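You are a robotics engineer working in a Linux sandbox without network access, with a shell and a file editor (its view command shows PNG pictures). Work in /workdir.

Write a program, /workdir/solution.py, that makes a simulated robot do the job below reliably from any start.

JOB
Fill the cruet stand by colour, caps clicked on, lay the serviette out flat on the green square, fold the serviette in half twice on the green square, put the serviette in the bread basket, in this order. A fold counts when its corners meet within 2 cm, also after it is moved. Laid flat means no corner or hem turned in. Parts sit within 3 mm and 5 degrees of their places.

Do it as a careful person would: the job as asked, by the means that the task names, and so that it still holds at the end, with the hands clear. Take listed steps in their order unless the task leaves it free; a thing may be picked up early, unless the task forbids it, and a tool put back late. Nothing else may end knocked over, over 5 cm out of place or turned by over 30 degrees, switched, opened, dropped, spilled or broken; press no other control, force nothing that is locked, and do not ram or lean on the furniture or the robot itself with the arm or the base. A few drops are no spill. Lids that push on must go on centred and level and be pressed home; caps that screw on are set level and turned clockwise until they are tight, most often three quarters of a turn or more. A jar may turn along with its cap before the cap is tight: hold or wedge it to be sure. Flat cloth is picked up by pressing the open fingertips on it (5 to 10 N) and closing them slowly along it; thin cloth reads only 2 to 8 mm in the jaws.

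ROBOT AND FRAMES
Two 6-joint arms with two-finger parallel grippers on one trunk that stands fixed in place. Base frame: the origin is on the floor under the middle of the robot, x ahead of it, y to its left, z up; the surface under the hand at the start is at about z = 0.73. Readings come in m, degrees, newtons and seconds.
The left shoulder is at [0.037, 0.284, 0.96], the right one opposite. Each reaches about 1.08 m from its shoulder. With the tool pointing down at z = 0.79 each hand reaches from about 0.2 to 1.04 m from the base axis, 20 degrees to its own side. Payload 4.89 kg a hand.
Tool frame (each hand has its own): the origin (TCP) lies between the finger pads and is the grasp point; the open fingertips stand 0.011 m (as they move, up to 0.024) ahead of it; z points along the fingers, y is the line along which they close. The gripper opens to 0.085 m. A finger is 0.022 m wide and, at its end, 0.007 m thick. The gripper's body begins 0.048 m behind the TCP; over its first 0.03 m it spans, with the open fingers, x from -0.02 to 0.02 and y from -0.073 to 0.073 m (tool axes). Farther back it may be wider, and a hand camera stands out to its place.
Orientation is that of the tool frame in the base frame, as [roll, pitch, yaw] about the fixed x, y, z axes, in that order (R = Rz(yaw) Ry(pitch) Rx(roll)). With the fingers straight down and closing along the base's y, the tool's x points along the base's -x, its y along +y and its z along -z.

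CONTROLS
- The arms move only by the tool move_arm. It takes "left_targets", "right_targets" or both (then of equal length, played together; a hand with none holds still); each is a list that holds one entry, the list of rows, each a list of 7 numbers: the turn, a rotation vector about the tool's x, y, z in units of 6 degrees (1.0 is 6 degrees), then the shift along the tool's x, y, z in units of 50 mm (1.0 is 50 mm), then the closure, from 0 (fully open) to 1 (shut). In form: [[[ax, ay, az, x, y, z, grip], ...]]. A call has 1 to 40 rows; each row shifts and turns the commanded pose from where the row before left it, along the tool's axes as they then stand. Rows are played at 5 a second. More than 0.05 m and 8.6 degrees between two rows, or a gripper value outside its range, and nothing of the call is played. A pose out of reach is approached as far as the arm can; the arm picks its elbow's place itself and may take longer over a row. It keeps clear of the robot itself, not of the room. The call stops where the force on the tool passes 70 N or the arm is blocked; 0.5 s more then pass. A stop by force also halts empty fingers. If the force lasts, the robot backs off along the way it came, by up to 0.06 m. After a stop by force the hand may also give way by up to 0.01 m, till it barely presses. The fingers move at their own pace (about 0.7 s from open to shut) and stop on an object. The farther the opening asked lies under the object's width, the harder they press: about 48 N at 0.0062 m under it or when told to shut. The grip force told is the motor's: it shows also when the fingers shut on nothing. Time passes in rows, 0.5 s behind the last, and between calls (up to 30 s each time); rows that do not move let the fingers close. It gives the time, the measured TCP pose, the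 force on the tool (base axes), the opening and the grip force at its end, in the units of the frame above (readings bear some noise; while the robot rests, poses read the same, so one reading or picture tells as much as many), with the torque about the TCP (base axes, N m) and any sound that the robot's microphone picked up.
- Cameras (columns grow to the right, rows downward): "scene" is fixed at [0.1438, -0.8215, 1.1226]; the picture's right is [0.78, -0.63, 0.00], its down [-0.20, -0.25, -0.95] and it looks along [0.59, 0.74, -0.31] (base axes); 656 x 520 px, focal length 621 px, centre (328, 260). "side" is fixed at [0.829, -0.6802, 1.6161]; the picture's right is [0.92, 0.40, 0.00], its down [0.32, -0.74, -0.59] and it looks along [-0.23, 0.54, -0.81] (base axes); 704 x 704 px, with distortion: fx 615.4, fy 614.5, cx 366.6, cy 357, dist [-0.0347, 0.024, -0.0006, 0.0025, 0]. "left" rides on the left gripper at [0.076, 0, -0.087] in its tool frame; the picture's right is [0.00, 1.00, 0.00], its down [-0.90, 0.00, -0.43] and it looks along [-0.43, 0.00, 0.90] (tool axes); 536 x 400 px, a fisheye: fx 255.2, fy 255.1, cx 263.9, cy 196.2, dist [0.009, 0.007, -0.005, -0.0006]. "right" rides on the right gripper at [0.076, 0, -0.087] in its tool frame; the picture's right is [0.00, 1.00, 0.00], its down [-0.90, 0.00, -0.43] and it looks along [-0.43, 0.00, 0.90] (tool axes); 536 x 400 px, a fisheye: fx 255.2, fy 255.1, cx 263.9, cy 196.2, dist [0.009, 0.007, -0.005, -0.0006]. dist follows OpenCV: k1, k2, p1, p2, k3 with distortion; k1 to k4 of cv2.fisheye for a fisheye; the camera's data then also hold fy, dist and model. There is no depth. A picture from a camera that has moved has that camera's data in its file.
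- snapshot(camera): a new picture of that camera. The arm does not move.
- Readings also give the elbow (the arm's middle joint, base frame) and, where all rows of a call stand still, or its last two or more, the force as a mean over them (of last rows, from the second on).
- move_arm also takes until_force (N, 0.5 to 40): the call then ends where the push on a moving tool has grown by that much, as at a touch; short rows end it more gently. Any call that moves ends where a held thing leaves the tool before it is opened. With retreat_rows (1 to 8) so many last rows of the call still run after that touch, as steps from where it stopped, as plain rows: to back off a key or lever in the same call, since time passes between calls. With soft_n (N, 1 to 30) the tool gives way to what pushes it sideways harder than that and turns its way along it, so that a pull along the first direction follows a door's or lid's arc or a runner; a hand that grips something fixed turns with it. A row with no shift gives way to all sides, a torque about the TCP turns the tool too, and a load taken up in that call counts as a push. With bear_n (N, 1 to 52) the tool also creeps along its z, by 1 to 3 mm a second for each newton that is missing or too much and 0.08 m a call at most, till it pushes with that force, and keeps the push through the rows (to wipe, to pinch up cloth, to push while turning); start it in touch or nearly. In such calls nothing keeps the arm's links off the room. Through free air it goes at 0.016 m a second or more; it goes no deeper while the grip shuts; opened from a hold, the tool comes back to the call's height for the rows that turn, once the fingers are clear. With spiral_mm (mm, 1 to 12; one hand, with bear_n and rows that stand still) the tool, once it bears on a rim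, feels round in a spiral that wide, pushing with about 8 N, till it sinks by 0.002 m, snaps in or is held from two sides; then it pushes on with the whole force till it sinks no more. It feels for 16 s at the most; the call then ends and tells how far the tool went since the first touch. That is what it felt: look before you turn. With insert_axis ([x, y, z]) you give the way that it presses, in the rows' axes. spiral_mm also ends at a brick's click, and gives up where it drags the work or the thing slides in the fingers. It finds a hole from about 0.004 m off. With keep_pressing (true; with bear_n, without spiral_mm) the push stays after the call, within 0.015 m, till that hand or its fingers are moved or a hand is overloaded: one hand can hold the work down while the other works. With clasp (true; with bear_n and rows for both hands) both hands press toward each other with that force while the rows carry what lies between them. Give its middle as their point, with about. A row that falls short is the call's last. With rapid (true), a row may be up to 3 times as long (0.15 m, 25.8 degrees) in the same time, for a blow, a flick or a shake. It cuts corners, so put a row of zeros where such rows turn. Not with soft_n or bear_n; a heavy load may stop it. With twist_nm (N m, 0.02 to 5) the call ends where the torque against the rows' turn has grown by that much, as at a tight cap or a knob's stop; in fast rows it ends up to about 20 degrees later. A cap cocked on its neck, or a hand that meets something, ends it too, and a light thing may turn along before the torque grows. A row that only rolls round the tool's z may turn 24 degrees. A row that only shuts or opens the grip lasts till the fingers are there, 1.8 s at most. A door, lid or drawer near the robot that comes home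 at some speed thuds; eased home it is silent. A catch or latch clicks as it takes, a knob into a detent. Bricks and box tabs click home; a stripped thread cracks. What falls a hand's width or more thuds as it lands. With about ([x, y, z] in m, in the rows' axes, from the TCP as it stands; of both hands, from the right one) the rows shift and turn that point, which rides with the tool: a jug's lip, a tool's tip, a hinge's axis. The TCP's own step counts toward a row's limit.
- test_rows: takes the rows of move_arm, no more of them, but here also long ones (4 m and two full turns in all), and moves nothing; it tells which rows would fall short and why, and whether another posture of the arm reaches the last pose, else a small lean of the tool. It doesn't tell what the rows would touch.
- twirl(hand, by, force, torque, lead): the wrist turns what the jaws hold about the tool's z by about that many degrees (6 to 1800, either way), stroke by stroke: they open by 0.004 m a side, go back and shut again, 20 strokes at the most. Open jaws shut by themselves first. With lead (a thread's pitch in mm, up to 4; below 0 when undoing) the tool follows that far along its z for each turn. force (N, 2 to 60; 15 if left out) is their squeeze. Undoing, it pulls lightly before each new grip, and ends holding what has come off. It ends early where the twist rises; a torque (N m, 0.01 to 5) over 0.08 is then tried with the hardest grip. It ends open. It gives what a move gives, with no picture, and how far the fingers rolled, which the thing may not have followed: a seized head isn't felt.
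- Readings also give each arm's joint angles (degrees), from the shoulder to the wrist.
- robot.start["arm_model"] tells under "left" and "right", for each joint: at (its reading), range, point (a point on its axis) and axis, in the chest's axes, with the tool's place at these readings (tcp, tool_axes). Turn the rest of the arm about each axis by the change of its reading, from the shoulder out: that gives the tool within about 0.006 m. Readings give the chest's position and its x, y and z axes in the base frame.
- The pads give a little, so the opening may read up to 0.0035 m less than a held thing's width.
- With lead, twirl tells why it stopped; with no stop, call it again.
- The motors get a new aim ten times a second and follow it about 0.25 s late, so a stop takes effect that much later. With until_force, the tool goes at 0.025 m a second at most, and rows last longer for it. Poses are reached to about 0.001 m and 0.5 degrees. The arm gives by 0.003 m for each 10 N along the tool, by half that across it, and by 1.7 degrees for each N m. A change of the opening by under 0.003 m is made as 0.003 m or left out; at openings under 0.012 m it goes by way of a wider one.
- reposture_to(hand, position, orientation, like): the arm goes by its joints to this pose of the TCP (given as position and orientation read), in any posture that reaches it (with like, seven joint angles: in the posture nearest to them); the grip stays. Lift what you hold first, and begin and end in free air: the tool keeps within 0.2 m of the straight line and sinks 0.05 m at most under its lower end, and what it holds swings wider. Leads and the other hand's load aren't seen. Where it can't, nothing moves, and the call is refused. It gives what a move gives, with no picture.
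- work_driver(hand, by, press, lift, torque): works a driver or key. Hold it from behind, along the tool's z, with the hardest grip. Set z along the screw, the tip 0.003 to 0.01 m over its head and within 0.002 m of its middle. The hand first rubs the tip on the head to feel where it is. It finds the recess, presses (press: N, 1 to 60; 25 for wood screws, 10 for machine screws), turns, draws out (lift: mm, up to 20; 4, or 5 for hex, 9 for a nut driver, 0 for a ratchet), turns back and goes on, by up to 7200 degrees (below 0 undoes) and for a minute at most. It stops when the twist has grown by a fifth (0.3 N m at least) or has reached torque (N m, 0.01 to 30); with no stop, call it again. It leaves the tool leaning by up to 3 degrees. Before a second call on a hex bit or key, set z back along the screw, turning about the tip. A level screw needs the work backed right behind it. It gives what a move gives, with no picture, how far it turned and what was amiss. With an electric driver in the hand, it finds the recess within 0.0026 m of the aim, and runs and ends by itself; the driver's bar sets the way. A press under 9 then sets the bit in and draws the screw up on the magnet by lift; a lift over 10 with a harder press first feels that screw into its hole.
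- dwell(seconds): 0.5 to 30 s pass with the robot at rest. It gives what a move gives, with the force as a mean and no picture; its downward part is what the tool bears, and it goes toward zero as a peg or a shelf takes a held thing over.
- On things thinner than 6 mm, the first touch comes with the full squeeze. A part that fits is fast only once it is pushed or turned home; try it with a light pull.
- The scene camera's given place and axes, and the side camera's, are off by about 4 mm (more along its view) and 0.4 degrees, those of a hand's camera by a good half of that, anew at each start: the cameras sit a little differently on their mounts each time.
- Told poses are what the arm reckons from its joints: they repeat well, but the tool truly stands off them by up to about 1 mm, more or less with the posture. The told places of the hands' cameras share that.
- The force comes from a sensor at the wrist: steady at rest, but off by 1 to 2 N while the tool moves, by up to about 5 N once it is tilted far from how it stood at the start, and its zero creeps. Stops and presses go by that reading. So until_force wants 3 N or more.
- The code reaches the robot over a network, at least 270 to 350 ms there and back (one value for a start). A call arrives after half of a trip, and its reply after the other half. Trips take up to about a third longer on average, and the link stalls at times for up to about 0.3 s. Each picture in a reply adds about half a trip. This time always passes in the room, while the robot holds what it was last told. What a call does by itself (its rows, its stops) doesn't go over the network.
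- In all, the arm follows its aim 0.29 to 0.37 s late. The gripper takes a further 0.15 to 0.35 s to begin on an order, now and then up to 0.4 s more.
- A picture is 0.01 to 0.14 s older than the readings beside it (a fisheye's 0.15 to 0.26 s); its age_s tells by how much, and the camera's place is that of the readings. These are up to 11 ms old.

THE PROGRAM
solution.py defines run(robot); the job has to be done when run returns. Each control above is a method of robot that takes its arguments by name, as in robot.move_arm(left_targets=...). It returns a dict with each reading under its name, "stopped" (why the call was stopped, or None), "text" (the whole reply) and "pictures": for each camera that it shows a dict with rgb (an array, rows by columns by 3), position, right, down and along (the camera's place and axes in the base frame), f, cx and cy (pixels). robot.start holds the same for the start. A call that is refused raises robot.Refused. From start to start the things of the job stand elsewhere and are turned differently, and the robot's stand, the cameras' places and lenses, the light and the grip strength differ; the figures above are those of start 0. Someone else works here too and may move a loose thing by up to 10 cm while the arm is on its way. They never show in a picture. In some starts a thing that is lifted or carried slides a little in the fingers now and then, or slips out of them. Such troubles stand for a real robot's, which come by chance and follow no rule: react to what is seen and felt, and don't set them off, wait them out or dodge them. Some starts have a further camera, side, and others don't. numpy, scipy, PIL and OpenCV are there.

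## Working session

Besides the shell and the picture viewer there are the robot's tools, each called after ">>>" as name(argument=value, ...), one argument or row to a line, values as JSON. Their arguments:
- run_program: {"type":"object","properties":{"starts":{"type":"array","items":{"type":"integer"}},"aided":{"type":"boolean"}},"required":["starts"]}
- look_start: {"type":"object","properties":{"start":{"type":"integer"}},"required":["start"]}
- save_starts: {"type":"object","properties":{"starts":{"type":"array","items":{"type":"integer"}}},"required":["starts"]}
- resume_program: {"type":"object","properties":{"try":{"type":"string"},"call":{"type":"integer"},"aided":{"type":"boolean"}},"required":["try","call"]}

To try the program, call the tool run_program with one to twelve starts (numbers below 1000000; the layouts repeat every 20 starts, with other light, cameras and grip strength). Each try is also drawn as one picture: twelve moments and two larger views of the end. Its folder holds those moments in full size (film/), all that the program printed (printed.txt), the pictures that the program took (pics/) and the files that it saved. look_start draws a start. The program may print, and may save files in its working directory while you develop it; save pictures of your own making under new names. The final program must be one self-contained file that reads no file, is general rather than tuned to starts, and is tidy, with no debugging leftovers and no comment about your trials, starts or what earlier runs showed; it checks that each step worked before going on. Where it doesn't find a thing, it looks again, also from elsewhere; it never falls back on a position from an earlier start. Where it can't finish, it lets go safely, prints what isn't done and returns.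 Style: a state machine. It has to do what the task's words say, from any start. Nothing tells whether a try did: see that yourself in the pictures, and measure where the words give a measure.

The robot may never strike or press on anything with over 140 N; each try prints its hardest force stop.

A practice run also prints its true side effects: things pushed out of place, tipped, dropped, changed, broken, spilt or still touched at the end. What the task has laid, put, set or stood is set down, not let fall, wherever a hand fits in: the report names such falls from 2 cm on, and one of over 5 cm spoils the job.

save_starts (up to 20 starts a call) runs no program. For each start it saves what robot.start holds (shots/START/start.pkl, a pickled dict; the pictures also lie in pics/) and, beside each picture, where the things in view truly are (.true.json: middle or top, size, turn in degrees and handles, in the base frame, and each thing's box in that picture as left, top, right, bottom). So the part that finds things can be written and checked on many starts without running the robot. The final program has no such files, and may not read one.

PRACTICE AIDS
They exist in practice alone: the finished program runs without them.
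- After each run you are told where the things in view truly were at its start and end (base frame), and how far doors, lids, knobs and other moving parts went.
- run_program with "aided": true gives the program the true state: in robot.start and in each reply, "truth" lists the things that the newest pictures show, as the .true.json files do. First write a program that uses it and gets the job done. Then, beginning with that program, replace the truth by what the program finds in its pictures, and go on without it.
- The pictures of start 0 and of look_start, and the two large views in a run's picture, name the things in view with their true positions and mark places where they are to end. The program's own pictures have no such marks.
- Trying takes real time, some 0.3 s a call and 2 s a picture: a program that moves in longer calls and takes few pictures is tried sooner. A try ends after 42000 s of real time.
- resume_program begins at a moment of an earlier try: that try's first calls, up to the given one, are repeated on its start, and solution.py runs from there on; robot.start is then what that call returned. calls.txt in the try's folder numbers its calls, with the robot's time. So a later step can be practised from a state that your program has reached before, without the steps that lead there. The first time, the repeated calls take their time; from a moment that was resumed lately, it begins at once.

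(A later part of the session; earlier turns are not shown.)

View /tmp/b.png

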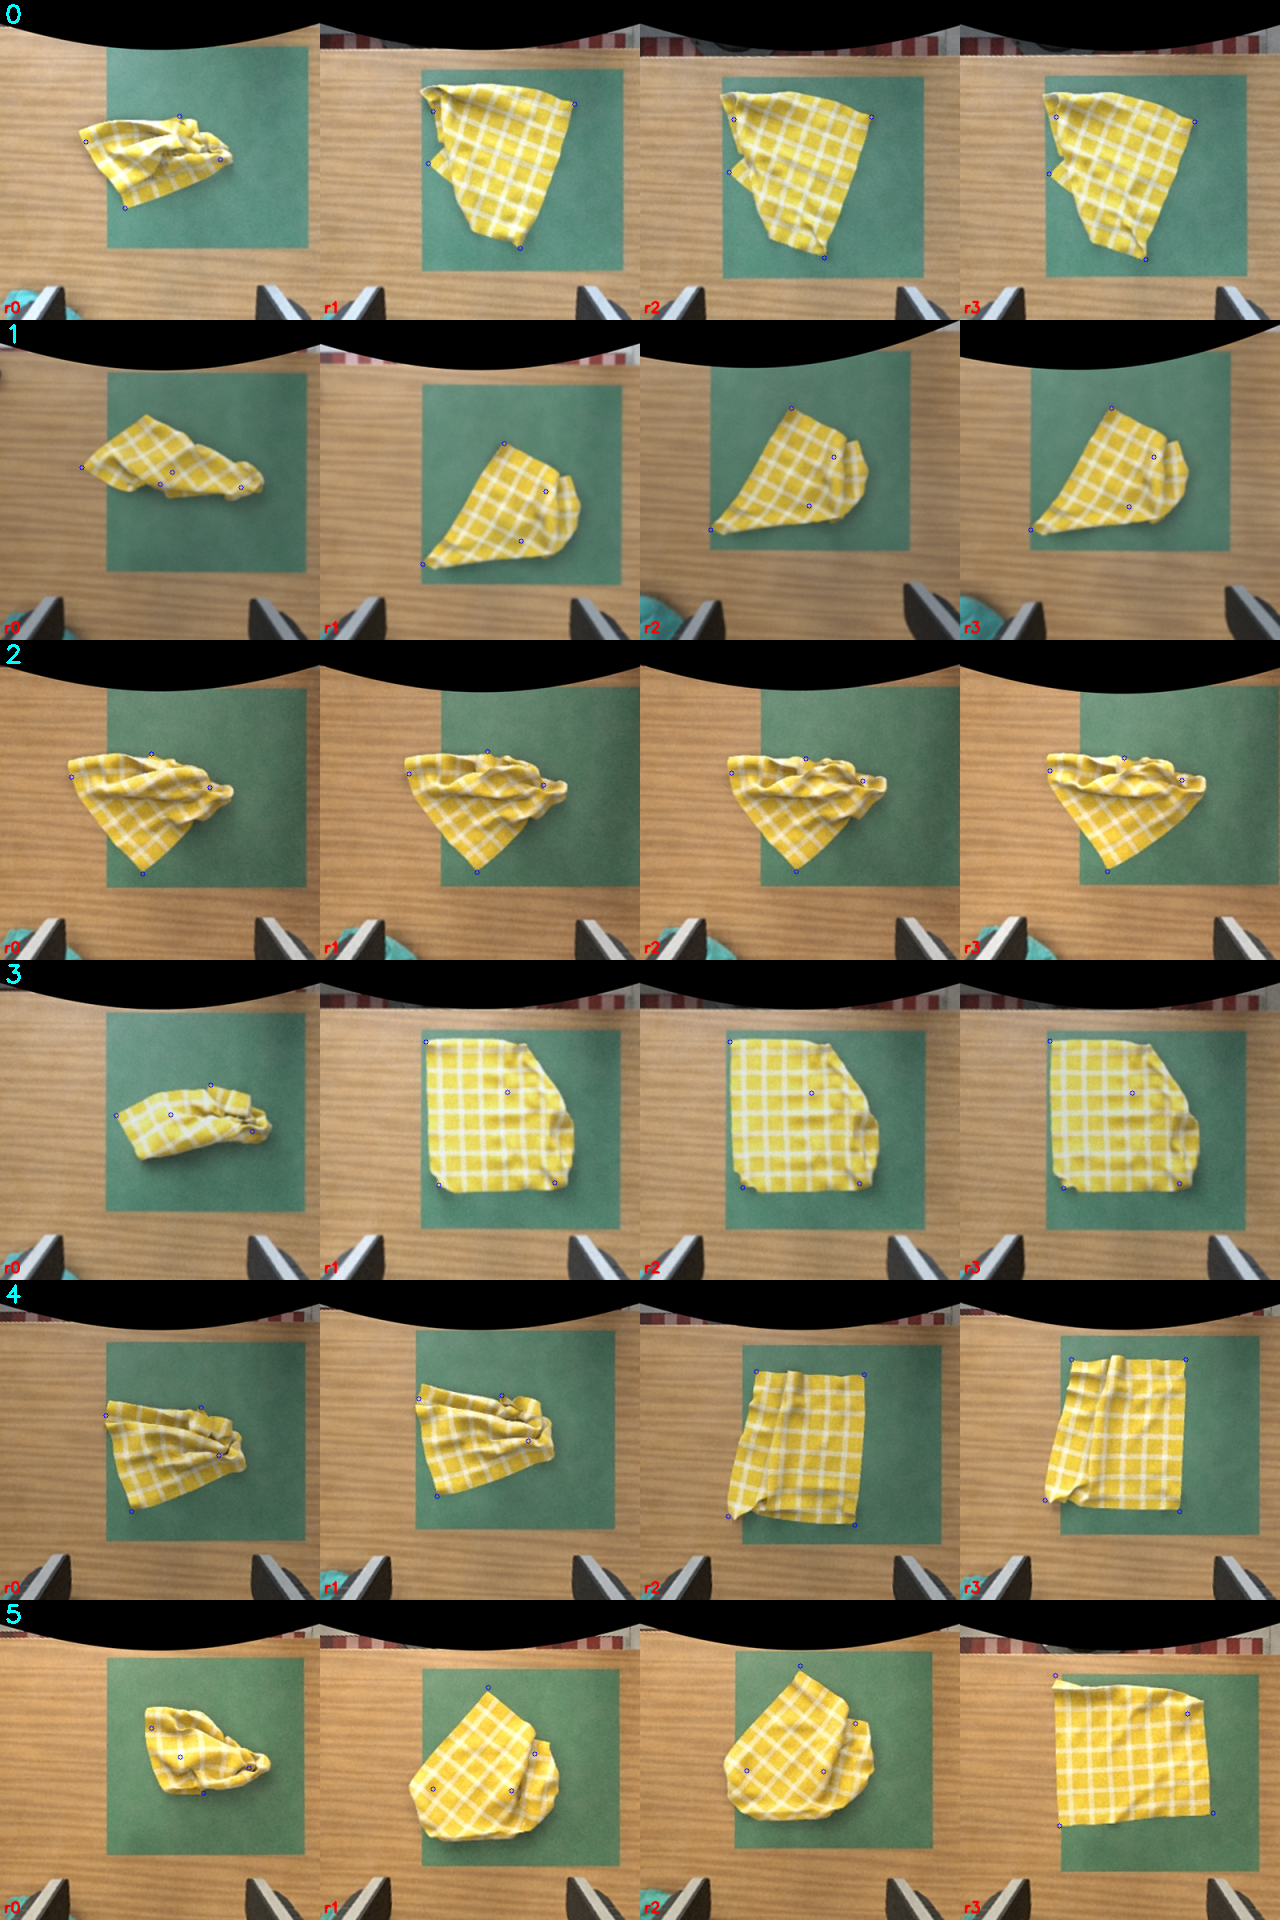

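View /tmp/a.png

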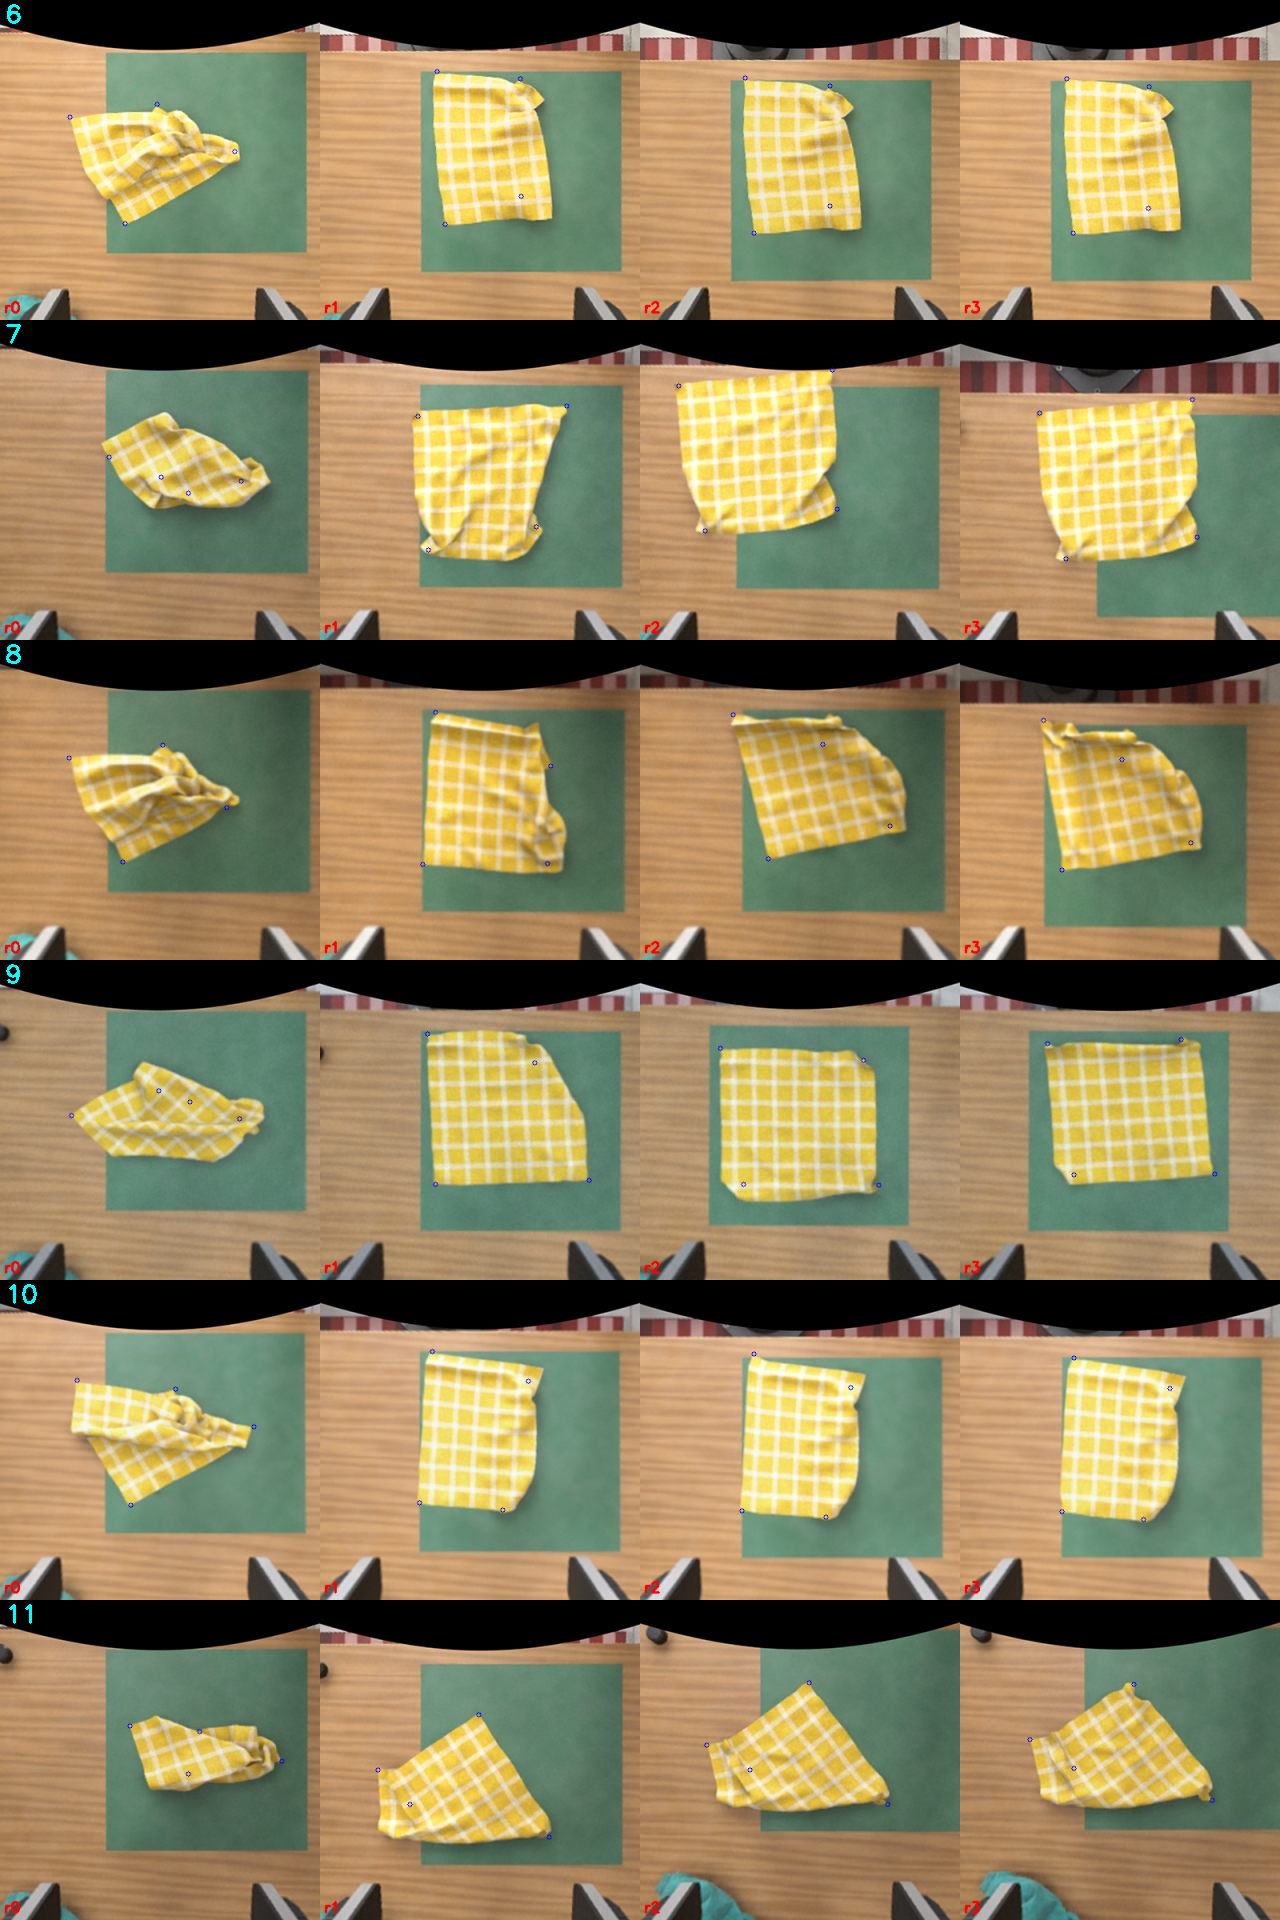

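```bash
cd /workdir; ls; ls dev runs; cat dev/p0_head.py dev/p1_motion.py
```

```text
dev
pics
runs
shots
solution.py
start0
dev:
base.py
cam.py
e1.py
e2.py
e3.py
fake.py
looks.py
p0_head.py
p1_motion.py
show.py
spy.py
variants.py

runs:
002_start0
003_start0
003_start18
003_start2
003_start4
003_start6
004_start0
004_start1
004_start10
004_start11
004_start2
004_start3
004_start4
004_start5
004_start6
004_start7
004_start8
004_start9
import itertools
from dataclasses import dataclass, replace

import cv2
import numpy as np
from scipy import ndimage
from scipy.optimize import least_squares
from scipy.spatial.transform import Rotation

TABLE = 0.73
HANDS = ("left", "right")
UP = np.array([0.0, 0.0, 1.0])


def unit(v):
    v = np.asarray(v, float)
    return v / max(np.linalg.norm(v), 1e-9)


def heading(degrees):
    return np.array([np.cos(np.radians(degrees)), np.sin(np.radians(degrees))])


def bearing(v):
    return float(np.degrees(np.arctan2(v[1], v[0])))


def wrap(degrees, period=360.0):
    return (degrees + period / 2) % period - period / 2


def across(v):
    """The vector turned a quarter turn anticlockwise."""
    return np.array([-v[1], v[0]])


def at(xy, z):
    return np.array([xy[0], xy[1], z], float)


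def gap(a, b):
    return float(np.linalg.norm(np.asarray(a)[:2] - np.asarray(b)[:2]))


# ---------------------------------------------------------------- arms

FULL_OPEN = 0.085
SHUT_TIP = 0.024            # the shut fingertips stand this far ahead of the TCP
ARM_REACH = 0.805           # shoulder to first wrist joint, elbow a little bent
GIVE = 0.00045              # m that the aim lies beyond the tool for each N of push


@dataclass(frozen=True)
class Pose:
    """A hand's pose: fingers down, turned by yaw, then pointing lean degrees towards x and y."""
    p: np.ndarray
    yaw: float = 0.0
    lean: tuple = (0.0, 0.0)
    opening: float = FULL_OPEN

    @property
    def axes(self):
        tilt = Rotation.from_rotvec([self.lean[1], -self.lean[0], 0], degrees=True)
        return (tilt * Rotation.from_euler("yz", [180, self.yaw], degrees=True)).as_matrix()

    @property
    def tip(self):
        """The lowest point of the shut fingertips, under their middle."""
        axes = self.axes
        return self.p + SHUT_TIP * axes[:, 2] - (0.011 * abs(axes[2, 0]) + 0.007 * abs(axes[2, 1])) * UP

    def tip_at(self, point):
        return replace(self, p=self.p + point - self.tip)

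    def shifted(self, by):
        return replace(self, p=self.p + by)

    def raised(self, by):
        return self.shifted(by * UP)

    def to(self, xy, z):
        return replace(self, p=at(xy, z))

    def opened(self, opening):
        return replace(self, opening=opening)

    def blend(self, other, s):
        mix = lambda a, b: np.asarray(a) * (1 - s) + np.asarray(b) * s
        return Pose(mix(self.p, other.p), float(mix(self.yaw, other.yaw)),
                    tuple(mix(self.lean, other.lean)), float(mix(self.opening, other.opening)))


class Arms:
    """Keeps the commanded poses and turns waypoints into rows."""

    def __init__(self, robot):
        self.robot = robot
        self.reply = robot.start
        chest = np.array(robot.start["chest position"])
        self.base = {h: chest + robot.start["arm_model"][h]["point"][0] for h in HANDS}
        self.aim = {}
        for h in HANDS:
            holding = robot.start[h + "_grip_force"] > 5
            self.aim[h] = Pose(np.zeros(3), opening=0.0 if holding else min(self.width(h), FULL_OPEN))
            self.aim[h] = self.measured(h)

    def width(self, hand):
        return self.reply[hand + "_grip_width"]

    def force(self, hand):
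        return np.array(self.reply[hand + "_ft_force"])

    def measured(self, hand):
        axes = Rotation.from_euler("xyz", self.reply[hand + "_orientation"], degrees=True).as_matrix()
        lean = unit(axes[:2, 2]) * np.degrees(np.arccos(np.clip(-axes[2, 2], -1, 1)))
        upright = Rotation.from_rotvec([-lean[1], lean[0], 0], degrees=True).as_matrix() @ axes
        aim = self.aim[hand]
        yaw = aim.yaw + wrap(bearing(-upright[:2, 0]) - aim.yaw)
        return Pose(np.array(self.reply[hand + "_position"]), yaw, tuple(lean), aim.opening)

    def wrist(self, hand, pose):
        """The arm's bearing, its first wrist joint and that joint's distance from the shoulder."""
        z = pose.axes[:, 2]
        centre = pose.p - 0.242 * z - self.base[hand]
        side = 1 if hand == "left" else -1
        turn = bearing(centre) + side * np.degrees(np.arcsin(min(0.134 / np.hypot(*centre[:2]), 1)))
        out = at(heading(turn), 0)
        radial = out @ centre * out + centre[2] * UP - 0.1 * unit(-z[2] * out + z @ out * UP)
        return turn, self.base[hand] + radial, float(np.linalg.norm(radial))

    def reaches(self, hand, pose):
        turn, _, stretch = self.wrist(hand, pose)
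        return 0.2 < stretch < ARM_REACH and abs(pose.yaw - turn) < 160

    def within_reach(self, hand, pose, way=None):
        """The pose with the least added lean (along way, else away from the base) that the arm reaches."""
        way = unit((pose.p - self.base[hand])[:2] if way is None else way)
        for extra in range(0, 46, 2):
            leaning = replace(pose, lean=tuple(np.array(pose.lean) + extra * way)).tip_at(pose.tip)
            if self.wrist(hand, leaning)[2] < ARM_REACH:
                break
        return leaning

    def move(self, step=0.045, rows=1, **options):
        """Moves one hand or both through a pose or a list of poses; returns why it stopped, or None."""
        legs = {h: options.pop(h) for h in HANDS if h in options}
        legs = {h: list(v) if isinstance(v, (list, tuple)) else [v] for h, v in legs.items()}
        paths = {h: [self.aim[h]] for h in legs}
        for i in range(max(map(len, legs.values()))):
            ends = {h: (paths[h][-1], v[min(i, len(v) - 1)]) for h, v in legs.items()}
            count = max(max(rows, np.linalg.norm(b.p - a.p) / step,
                            np.hypot(b.yaw - a.yaw, gap(b.lean, a.lean)) / 8.0) for a, b in ends.values())
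            count = int(np.ceil(count - 1e-6))
            for h, (a, b) in ends.items():
                paths[h] += [a.blend(b, (k + 1) / count) for k in range(count)]
        for first in range(0, len(next(iter(paths.values()))) - 1, 40):
            pieces = {h: path[first:first + 41] for h, path in paths.items()}
            targets = {h + "_targets": [[self.row(a, b) for a, b in zip(path, path[1:])]]
                       for h, path in pieces.items()}
            self.reply = self.robot.move_arm(**targets, **options)
            for h, path in pieces.items():
                self.settle(h, path, options)
            if self.reply["stopped"]:
                break
        return self.reply["stopped"]

    @staticmethod
    def row(a, b):
        turn = Rotation.from_matrix(a.axes.T @ b.axes).as_rotvec(degrees=True) / 6
        shift = a.axes.T @ (b.p - a.p) / 0.05
        return [*map(float, turn), *map(float, shift), float(np.clip(1 - b.opening / FULL_OPEN, 0, 1))]

    def settle(self, hand, path, options):
        """Works out where the commanded pose lies after a call."""
        self.aim[hand] = path[-1]
        now = self.measured(hand)
        if self.reply["stopped"]:
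            nearest = min(reversed(path), key=lambda pose: np.linalg.norm(pose.p - now.p))
            self.aim[hand] = replace(nearest, p=now.p) if "until_force" in options else now.opened(nearest.opening)
        elif "bear_n" in options:
            z = path[-1].axes[:, 2]
            sunk = (now.p - path[-1].p) @ z - GIVE * (self.force(hand) @ z)
            self.aim[hand] = path[-1].shifted(sunk * z)
        elif np.linalg.norm(now.p - path[-1].p) > 0.0015 and np.linalg.norm(self.force(hand)) < 4:
            self.aim[hand] = replace(path[-1], p=now.p)

    def heard(self):
        return str(self.reply.get("heard") or "")

    def picture(self, camera):
        return self.robot.snapshot(camera=camera)["pictures"][camera]
```

```bash
cd /workdir; cat dev/e3.py dev/spy.py dev/variants.py; cat dev/cam.py
```

```text
def project(p,P):
    d=np.asarray(P,float)-p['position']; x=d@p['right']; y=d@p['down']; z=d@p['along']
    k=p['dist']; r=np.hypot(x,y); th=np.arctan2(r,z); t2=th*th
    s=th*(1+t2*(k[0]+t2*(k[1]+t2*(k[2]+t2*k[3]))))/np.maximum(r,1e-12)
    return np.stack([p['f']*x*s+p['cx'],p['fy']*y*s+p['cy']],-1)
RES=0.0015
class Cloth:
    def __init__(s,p,c):
        n=400; s.o=np.array(c[:2])-(n-1)/2*RES
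        X,Y=np.meshgrid(s.o[0]+np.arange(n)*RES,s.o[1]+np.arange(n)*RES,indexing='ij')
        uv=project(p,np.stack([X,Y,np.full_like(X,0.734)],-1)).astype(np.float32)
        im=cv2.remap(p['rgb'],uv[...,0],uv[...,1],cv2.INTER_CUBIC).astype(np.float32); s.im=im
        ok=(uv[...,1]>1)&(uv[...,1]<224)&(im.max(-1)>15)
        l=np.log(cv2.GaussianBlur(im,(0,0),0.8)+4); a=l[...,1]-l[...,0]; b=l[...,2]-l[...,1]
        wood=ok&(a<-0.14)&(a>-0.36)&(b>-0.5)&(b<-0.15)
        a=a-np.median(a[wood]); b=b-np.median(b[wood]); v=l[...,1]-np.median(l[...,1][wood])
        m=ok&(a-0.2*b>0.085)&(a<0.34)&((b<-0.12)|(v>0.05))
        m=cv2.morphologyEx(m.astype(np.uint8),cv2.MORPH_CLOSE,np.ones((3,3)))
        m=cv2.morphologyEx(m,cv2.MORPH_OPEN,np.ones((4,4)))
        lab,k=ndimage.label(m); sc=ndimage.sum((b<-0.3)&(a<0.25),lab,range(1,k+1))
        s.m=ndimage.binary_fill_holes(lab==1+np.argmax(sc)); s.pts=np.argwhere(s.m)*RES+s.o
        s.dist=ndimage.distance_transform_edt(s.m)*RES; s.c=s.pts.mean(0); s.area=len(s.pts)*RES**2
    def val(s,A,P):
        ij=(np.asarray(P)-s.o)/RES
        return ndimage.map_coordinates(A.astype(np.float32),[ij[...,0],ij[...,1]],order=1)
    def spot(s,target,d,w,cover=0.9):
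        cand=s.pts[np.linalg.norm(s.pts-target,axis=1)<0.08]; n=across(d); okk=np.ones(len(cand),bool)
        for sg in(-1,1):
            f=np.array([sg*(w/2+u)*d+v*n for u in(0.001,0.004,0.008) for v in np.linspace(-0.011,0.011,7)])
            okk&=s.val(s.m,cand[:,None]+f).mean(1)>=cover
        cand=cand[okk]
        return cand[np.argmin(np.linalg.norm(cand-target,axis=1))]
class X:
    def __init__(s,robot):
        s.r=Spy(robot); s.a=Arms(s.r); s.G=np.array(s.r.truth['green square']['top'][:2]); s.k=0
    def corners(s): return np.array(s.r.truth['serviette']['own_corners'])[:,:2]
    def look(s,c,tag,h=0.44,hand='left'):
        a=s.a; P=Pose(np.zeros(3),0,(-7,0)); cam=P.axes@np.array([0.076,0,-0.087]); P=P.shifted(at(c,TABLE+h)-cam)
        o='right' if hand=='left' else 'left'; ao=a.aim[o]
        park=Pose(np.array([0.55,min(c[1]-0.36,-0.1),1.0]),45) if o=='right' else Pose(np.array([0.55,0.4,1.0]),-45)
        a.move(**{hand:[a.aim[hand].raised(0.05),P],o:[ao.raised(0.05),park]})
        p=a.picture(hand); cl=Cloth(p,c); t=s.r.truth['serviette']
        print('LOOK',tag,'area %.4f'%cl.area,t['lies_open'],t['top_z'],t['own_corners'])
        im=np.clip(cl.im,0,255).astype(np.uint8)[:,:,::-1].copy(); s.k+=1
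        for i,q in enumerate(s.corners()):
            j=((q-cl.o)/RES)[::-1].round().astype(int); cv2.circle(im,tuple(map(int,j)),3,(255,0,0),1)
        cv2.putText(im,tag,(5,390),0,0.6,(0,0,255),2)
        cv2.imwrite(f'look_{s.k:02d}_{tag}.png',im)
        return cl
    def pinch(s,poses,w):
        a=s.a; P={h:p.opened(w) for h,p in poses.items()}
        a.move(**{h:[p.raised(0.10),p.raised(0.03),p.raised(0.005)] for h,p in P.items()})
        a.move(**{h:[a.aim[h]]*3+[a.aim[h].opened(w*(1-k/4)) for k in range(1,5)] for h in P},bear_n=7)
        a.move(**{h:a.aim[h].raised(0.03) for h in P},step=0.02)
        print('PINCH',{h:a.width(h) for h in P}); return all(a.width(h)>0.0005 for h in P)
    def release(s,hands,w=0.03):
        a=s.a; a.move(**{h:a.aim[h].opened(w) for h in hands},rows=2)
    def pose(s,h,xy,z,yaw,lean=(0,0),way=None,o=0.0):
        return s.a.within_reach(h,Pose(np.zeros(3),yaw,tuple(lean),o).tip_at(at(xy,TABLE+z)),way)
    def lay(s,st,mid0,mid1,e,d,L,lean=15):
        """st: hand->yaw; hang at mid0, end at mid1; e from right to left; L hanging length"""
        a=s.a; T=gap(mid0,mid1); u=unit(mid1-mid0); way={}
        prof=[(0,L+0.02),(0.02,L-0.005),(0.35*T,0.72*L),(0.7*T,0.27*L),(T-0.02,0.025),(T,0.004)]
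        for h,yaw in st.items():
            sg=(1 if h=='left' else -1) if len(st)==2 else 0
            way[h]=[s.pose(h,mid0+u*t+sg*e*d/2,z,yaw,-sg*lean*e,way=(e+0.4*unit(np.array([1.0,0]))) if sg<0 and abs(e[1])>0.7 else None) for t,z in prof]
        return way
    def two(s,cl,cL,cR,mode,w,final):
        a=s.a; e=unit(cL-cR); inward=across(e)*np.sign(across(e)@(cl.c-cL)); typ='F' if inward@across(e)>0 else 'N'
        ang=bearing(e)-90; P={}; rel={}
        for h,c,sg in(('left',cL,1),('right',cR,-1)):
            rel[h]={'perp':-90*sg,'par':0,'diag':-45*sg*(1 if typ=='N' else -1)}[mode]
            yaw=ang+rel[h]; d=heading(yaw+90); q=cl.spot(c,d,w); xdir=heading(yaw)
            lean=-sg*15*e if (gap(cL,cR)<0.2 and mode=='perp') else np.zeros(2)
            P[h]=s.pose(h,q,0,yaw,lean,way=xdir*np.sign(xdir@(q-a.base[h][:2])))
            print(h,'corner',c,'spot',q.round(3),'yaw',round(yaw),'lean',np.round(P[h].lean))
        d=gap(P['left'].tip,P['right'].tip)
        if not s.pinch(P,w):
            a.move(**{h:a.aim[h].raised(-0.024) for h in P}); s.release(HANDS); return None
        G=s.G; ey=np.array([0,1.0]); y=G[1]-(0.02 if final else 0.08)
        m0,m1=(np.array([G[0]+0.20,y]),np.array([G[0]-0.15,y])) if typ=='N' else (np.array([max(G[0]-0.24,0.40),y]),np.array([G[0]+0.12,y]))
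        if typ=='N': m0[0]=min(m0[0],0.85)
        hang=lambda dd,z:{h:s.pose(h,m0+sg*ey*dd/2,z,rel[h],-sg*15*ey,way=ey+[0.4,0] if sg<0 else None) for h,sg in(('left',1),('right',-1))}
        H=hang(d-0.01,0.36)
        a.move(**{h:[a.aim[h].raised(0.2),H[h]] for h in HANDS})
        far={h:a.aim[h].shifted(at(sg*ey,0)*(0.43-d)/2) for h,sg in(('left',1),('right',-1))}
        a.move(**far,step=0.005,until_force=3.5)
        d=gap(a.measured('left').tip,a.measured('right').tip)-0.006
        a.picture('scene'); t=s.r.truth['serviette']; L=TABLE+0.36-min(c[2] for c in t['own_corners'])
        print('STRETCH',typ,round(d,3),'L',round(L,3),t['own_corners'])
        a.move(**s.lay(rel,m0,m1,ey,d,0.285 if final else max(L,0.2)),step=0.035)
        s.release(HANDS); return (m0+m1)/2*0+m1+unit(m0-m1)*0.13
    def run(s,V):
        a=s.a; G=s.G; print('VARIANT',V)
        cl=s.look(np.array(s.r.truth['serviette']['centre'][:2]),'heap',0.36)
        u=unit(G-cl.c); tipp=cl.pts[np.argmax(cl.pts@u)]; q=cl.spot(tipp,across(u),0.03)
        P=s.pose('left',q,0.002,bearing(u)-180 if False else bearing(u)); P=s.pose('left',q,0.002,wrap(bearing(u),180))
        s.pinch({'left':P},0.03); end=np.array([G[0]+0.02,G[1]+0.03]); A=a.aim['left']
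        if V['drag']=='low': a.move(left=[A.tip_at(at(q+0.04*u,TABLE+0.07)),A.tip_at(at(end-0.04*u,TABLE+0.07)),A.tip_at(at(end,TABLE+0.008))],step=0.04)
        else: a.move(left=[A.tip_at(at(q,TABLE+0.34)),A.tip_at(at(q+0.5*(end+0.06*u-q),TABLE+0.18)),A.tip_at(at(end+0.06*u,TABLE+0.008))],step=0.04)
        s.release(['left']); c=end-0.12*u
        for rnd in range(4):
            cl=s.look(c,f'r{rnd}'); C=s.corners(); hull=cv2.convexHull(cl.pts.astype(np.float32))[:,0]
            tuck=np.array([np.linalg.norm(hull-q,axis=1).min() for q in C])
            sides=[gap(C[i],C[(i+1)%4]) for i in range(4)]
            print('tuck',tuck.round(3),'sides',np.round(sides,3))
            if min(sides)>0.27 and s.r.truth['serviette']['lies_open']>0.93 and gap(C[0],C[2])>0.39 and gap(C[1],C[3])>0.39: break
            if rnd==3: return
            def cost(i):
                j=(i+1)%4; e=unit(C[i]-C[j]); far=max(gap(a.base['right'],C[i] if C[i][1]<C[j][1] else C[j])-0.92,0)
                return tuck[i]+tuck[j]+0.5*max(0.15-sides[i],0)-0.05*sides[i]+0.01*abs(e[0])+0.3*far+0.01*(C[i][0]+C[j][0])
            i=min(range(4),key=cost); cL,cR=[hull[np.argmin(np.linalg.norm(hull-q,axis=1))].astype(float) for q in(C[i],C[(i+1)%4])]
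            if (cL-cR)@np.array([0.5,1])<0: cL,cR=cR,cL
            fin=sides[i]>0.25
            c2=s.two(cl,cL,cR,V['mode'] if gap(cL,cR)>0.2 else 'perp',V['w'] if fin else 0.03,fin)
            c=cl.c if c2 is None else c2
        # first fold
        C=s.corners(); M=np.array([(C[i]+C[(i+1)%4])/2 for i in range(4)]); mL=M[np.argmax(M[:,1])]; mR=M[np.argmin(M[:,1])]; e=unit(mL-mR); ang=bearing(e)-90
        P={'left':s.pose('left',mL-0.018*e,0,ang-90,way=e),'right':s.pose('right',mR+0.018*e,0,ang+90,way=e)}
        d=gap(P['left'].tip,P['right'].tip); s.pinch(P,V['w']); ey=np.array([0,1.0]); y=G[1]-0.02
        W=s.lay({'left':-90,'right':90},np.array([G[0]+0.09,y]),np.array([G[0]-0.14,y]),ey,d,0.14,lean=0)
        a.move(**{h:[a.aim[h].raised(0.13)]+W[h] for h in HANDS},step=0.03); s.release(HANDS)
        cl=s.look(np.array([G[0]-0.06,y]),'half',0.34)
        (cx,cy),(sx,sy),th=cv2.minAreaRect(cl.pts.astype(np.float32)); c=np.array([cx,cy]); e=heading(wrap(th,90)); print('half',c,sx,sy,th); wid=min(sx,sy); ex=np.array([1.0,0])
        m0,m1=np.array([G[0]-0.06,G[1]+0.07]),np.array([G[0]-0.06,G[1]-0.15])
        if V['f2']=='two':
            d=wid-0.036
            P={'left':s.pose('left',c+e*d/2,0,bearing(e),-18*e),'right':s.pose('right',c-e*d/2,0,bearing(e),18*e,way=e)}
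            s.pinch(P,V['w']); W=s.lay({'left':0,'right':0},m0,m1,ex,d,0.14,lean=18); hs=HANDS
        else:
            s.pinch({'left':s.pose('left',c,0,bearing(e))},V['w']); W=s.lay({'left':0},m0,m1,ex,0,0.14); hs=['left']
        a.move(**{h:[a.aim[h].raised(0.13)]+W[h] for h in hs},step=0.03); s.release(hs)
        cl=s.look(m1+[0,0.075],'quarter',0.30)
        (cx,cy),(sx,sy),th=cv2.minAreaRect(cl.pts.astype(np.float32)); c=np.array([cx,cy]); e=heading(wrap(th,90)); n=across(e); print('quarter',c,sx,sy,th)
        B=np.array(s.r.truth['basket']['top'][:2]); w=0.032
        a.move(left=Pose(np.array([0.5,0.62,1.05]),-45))
        if V['carry']=='edge': q=cl.spot(c+0.075*n,n,w); yaw=bearing(e)
        elif V['carry']=='corner': q=cl.spot(s.corners().mean(0),n,w); yaw=bearing(e)
        elif V['carry']=='edge2': q=cl.spot(c+0.075*e,e,w); yaw=bearing(e)+90
        else: q=c; yaw=bearing(e)
        xdir=heading(yaw); P=s.pose('right',q,0.002,yaw,way=xdir); s.pinch({'right':P},w)
        off=q-c; u=unit(off) if gap(q,c)>0.01 else n; L=0.075+np.linalg.norm(off)+(0.03 if V['carry']=='corner' else 0)
        fin=B+off*0.9; ini=B-u*0.07 if gap(q,c)>0.01 else B
        pp=lambda xy,z:s.pose('right',xy,z,yaw,way=xdir)
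        a.move(right=[a.aim['right'].raised(0.25),pp(ini,0.28)],step=0.04); a.picture('scene'); print(s.r.truth['serviette'])
        a.move(right=[pp(ini,L+0.005),pp((ini+fin)/2,L*0.6),pp(fin,0.014)],step=0.025); s.release(['right'],0.034)
        s.look(B,'basket',0.30,'right')
def run(robot):
    key=[round(v,3) for v in robot.start['left_position'][:2]]
    V=VARIANTS[tuple(key)]; X(robot).run(dict(zip(('drag','mode','w','f2','carry'),V)))
import time
class Spy:
    """Development wrapper: logs every call and keeps the newest truth."""
    def __init__(s,robot):
        s.r=robot; s.start=robot.start; s.Refused=robot.Refused; s.n=0; s.truth={}; s.note(robot.start); s.t0=time.time(); s.clock=robot.start['clock']
    def note(s,rep):
        for t in rep.get('truth') or []: s.truth[t['name']]=t
    def __getattr__(s,name):
        def f(**k):
            rep=getattr(s.r,name)(**k); s.n+=1; s.note(rep); c=rep.get('clock',s.clock)
            opts={a:b for a,b in k.items() if not a.endswith('_targets')}
            st=(rep['stopped'] or '').replace('the force on the tool changed by as much as was asked; the commanded pose now lies on the row\'s line, as far along as the tool got','touch')
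            print(f"#{s.n} t{time.time()-s.t0:.0f} c{c:.1f} {name if name!='move_arm' else 'mv'} {opts or ''} {st}",
              *[f"{h[0].upper()}{rep[h+'_position']} F{rep[h+'_ft_force']} w{rep[h+'_grip_width']}" for h in('left','right') if h+'_targets' in k and h+'_position' in rep],
              *[l for l in rep['text'].split('\n') if not l.startswith(('clock','left_','right_','left joints','right joints','chest','stopped','taken'))],flush=True)
            s.clock=c
            return rep
        return f
VARIANTS={(0.591, 0.195): ('low', 'perp', 0.024, 'two', 'edge'), (0.627, 0.142): ('high', 'perp', 0.024, 'one', 'corner'), (0.646, 0.04): ('low', 'par', 0.024, 'two', 'centre'), (0.553, 0.091): ('high', 'par', 0.024, 'two', 'edge2'), (0.552, 0.1): ('low', 'diag', 0.024, 'one', 'edge'), (0.56, 0.03): ('high', 'diag', 0.024, 'two', 'corner'), (0.56, -0.018): ('low', 'perp', 0.018, 'one', 'centre'), (0.646, 0.034): ('high', 'perp', 0.018, 'two', 'edge'), (0.558, 0.054): ('low', 'perp', 0.032, 'two', 'corner'), (0.626, 0.024): ('high', 'perp', 0.032, 'one', 'edge2'), (0.561, 0.025): ('low', 'par', 0.018, 'two', 'edge'), (0.62, -0.014): ('high', 'par', 0.032, 'two', 'centre')}
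import numpy as np, cv2, json, glob, pickle
def project(p,P):
    P=np.asarray(P,float); d=P-np.asarray(p['position'])
    x=d@np.asarray(p['right']); y=d@np.asarray(p['down']); z=d@np.asarray(p['along'])
    fx=p['f']; fy=p.get('fy',fx); m=p.get('model')
    if m=='fisheye':
        k=p['dist']; r=np.hypot(x,y); th=np.arctan2(r,z); t2=th*th
        s=th*(1+t2*(k[0]+t2*(k[1]+t2*(k[2]+t2*k[3]))))/np.maximum(r,1e-12)
        u,v=x*s,y*s
    else:
        u,v=x/z,y/z
        if m=='radial':
            k1,k2,p1,p2,k3=p['dist']; r2=u*u+v*v; g=1+r2*(k1+r2*(k2+r2*k3))
            u,v=u*g+2*p1*u*v+p2*(r2+2*u*u), v*g+p1*(r2+2*v*v)+2*p2*u*v
    return np.stack([fx*u+p['cx'],fy*v+p['cy']],-1)
def ortho(p,c,half,res,z):
    n=int(2*half/res); a=(np.arange(n)-(n-1)/2)*res
    X,Y=np.meshgrid(c[0]+a,c[1]+a,indexing='ij')
    uv=project(p,np.stack([X,Y,np.full_like(X,z)],-1)).astype(np.float32)
    return cv2.remap(p['rgb'],uv[...,0],uv[...,1],cv2.INTER_CUBIC)
def truth(s):
    T={}
    for f in glob.glob(f'shots/{s}/pics/*.true.json'):
        for t in json.load(open(f))['things']: T[t['name']]=t
    return T
def start(s): return pickle.load(open(f'shots/{s}/start.pkl','rb'))
def grid(ims,cols):
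    h=max(i.shape[0] for i in ims); w=max(i.shape[1] for i in ims)
    ims=[cv2.copyMakeBorder(i,0,h-i.shape[0],0,w-i.shape[1],0) for i in ims]
    while len(ims)%cols: ims.append(np.zeros_like(ims[0]))
    return np.vstack([np.hstack(ims[i:i+cols]) for i in range(0,len(ims),cols)])
def loadpic(f):
    p=json.load(open(f[:-4]+'.json')); p['rgb']=cv2.imread(f)[:,:,::-1].copy(); return p
```

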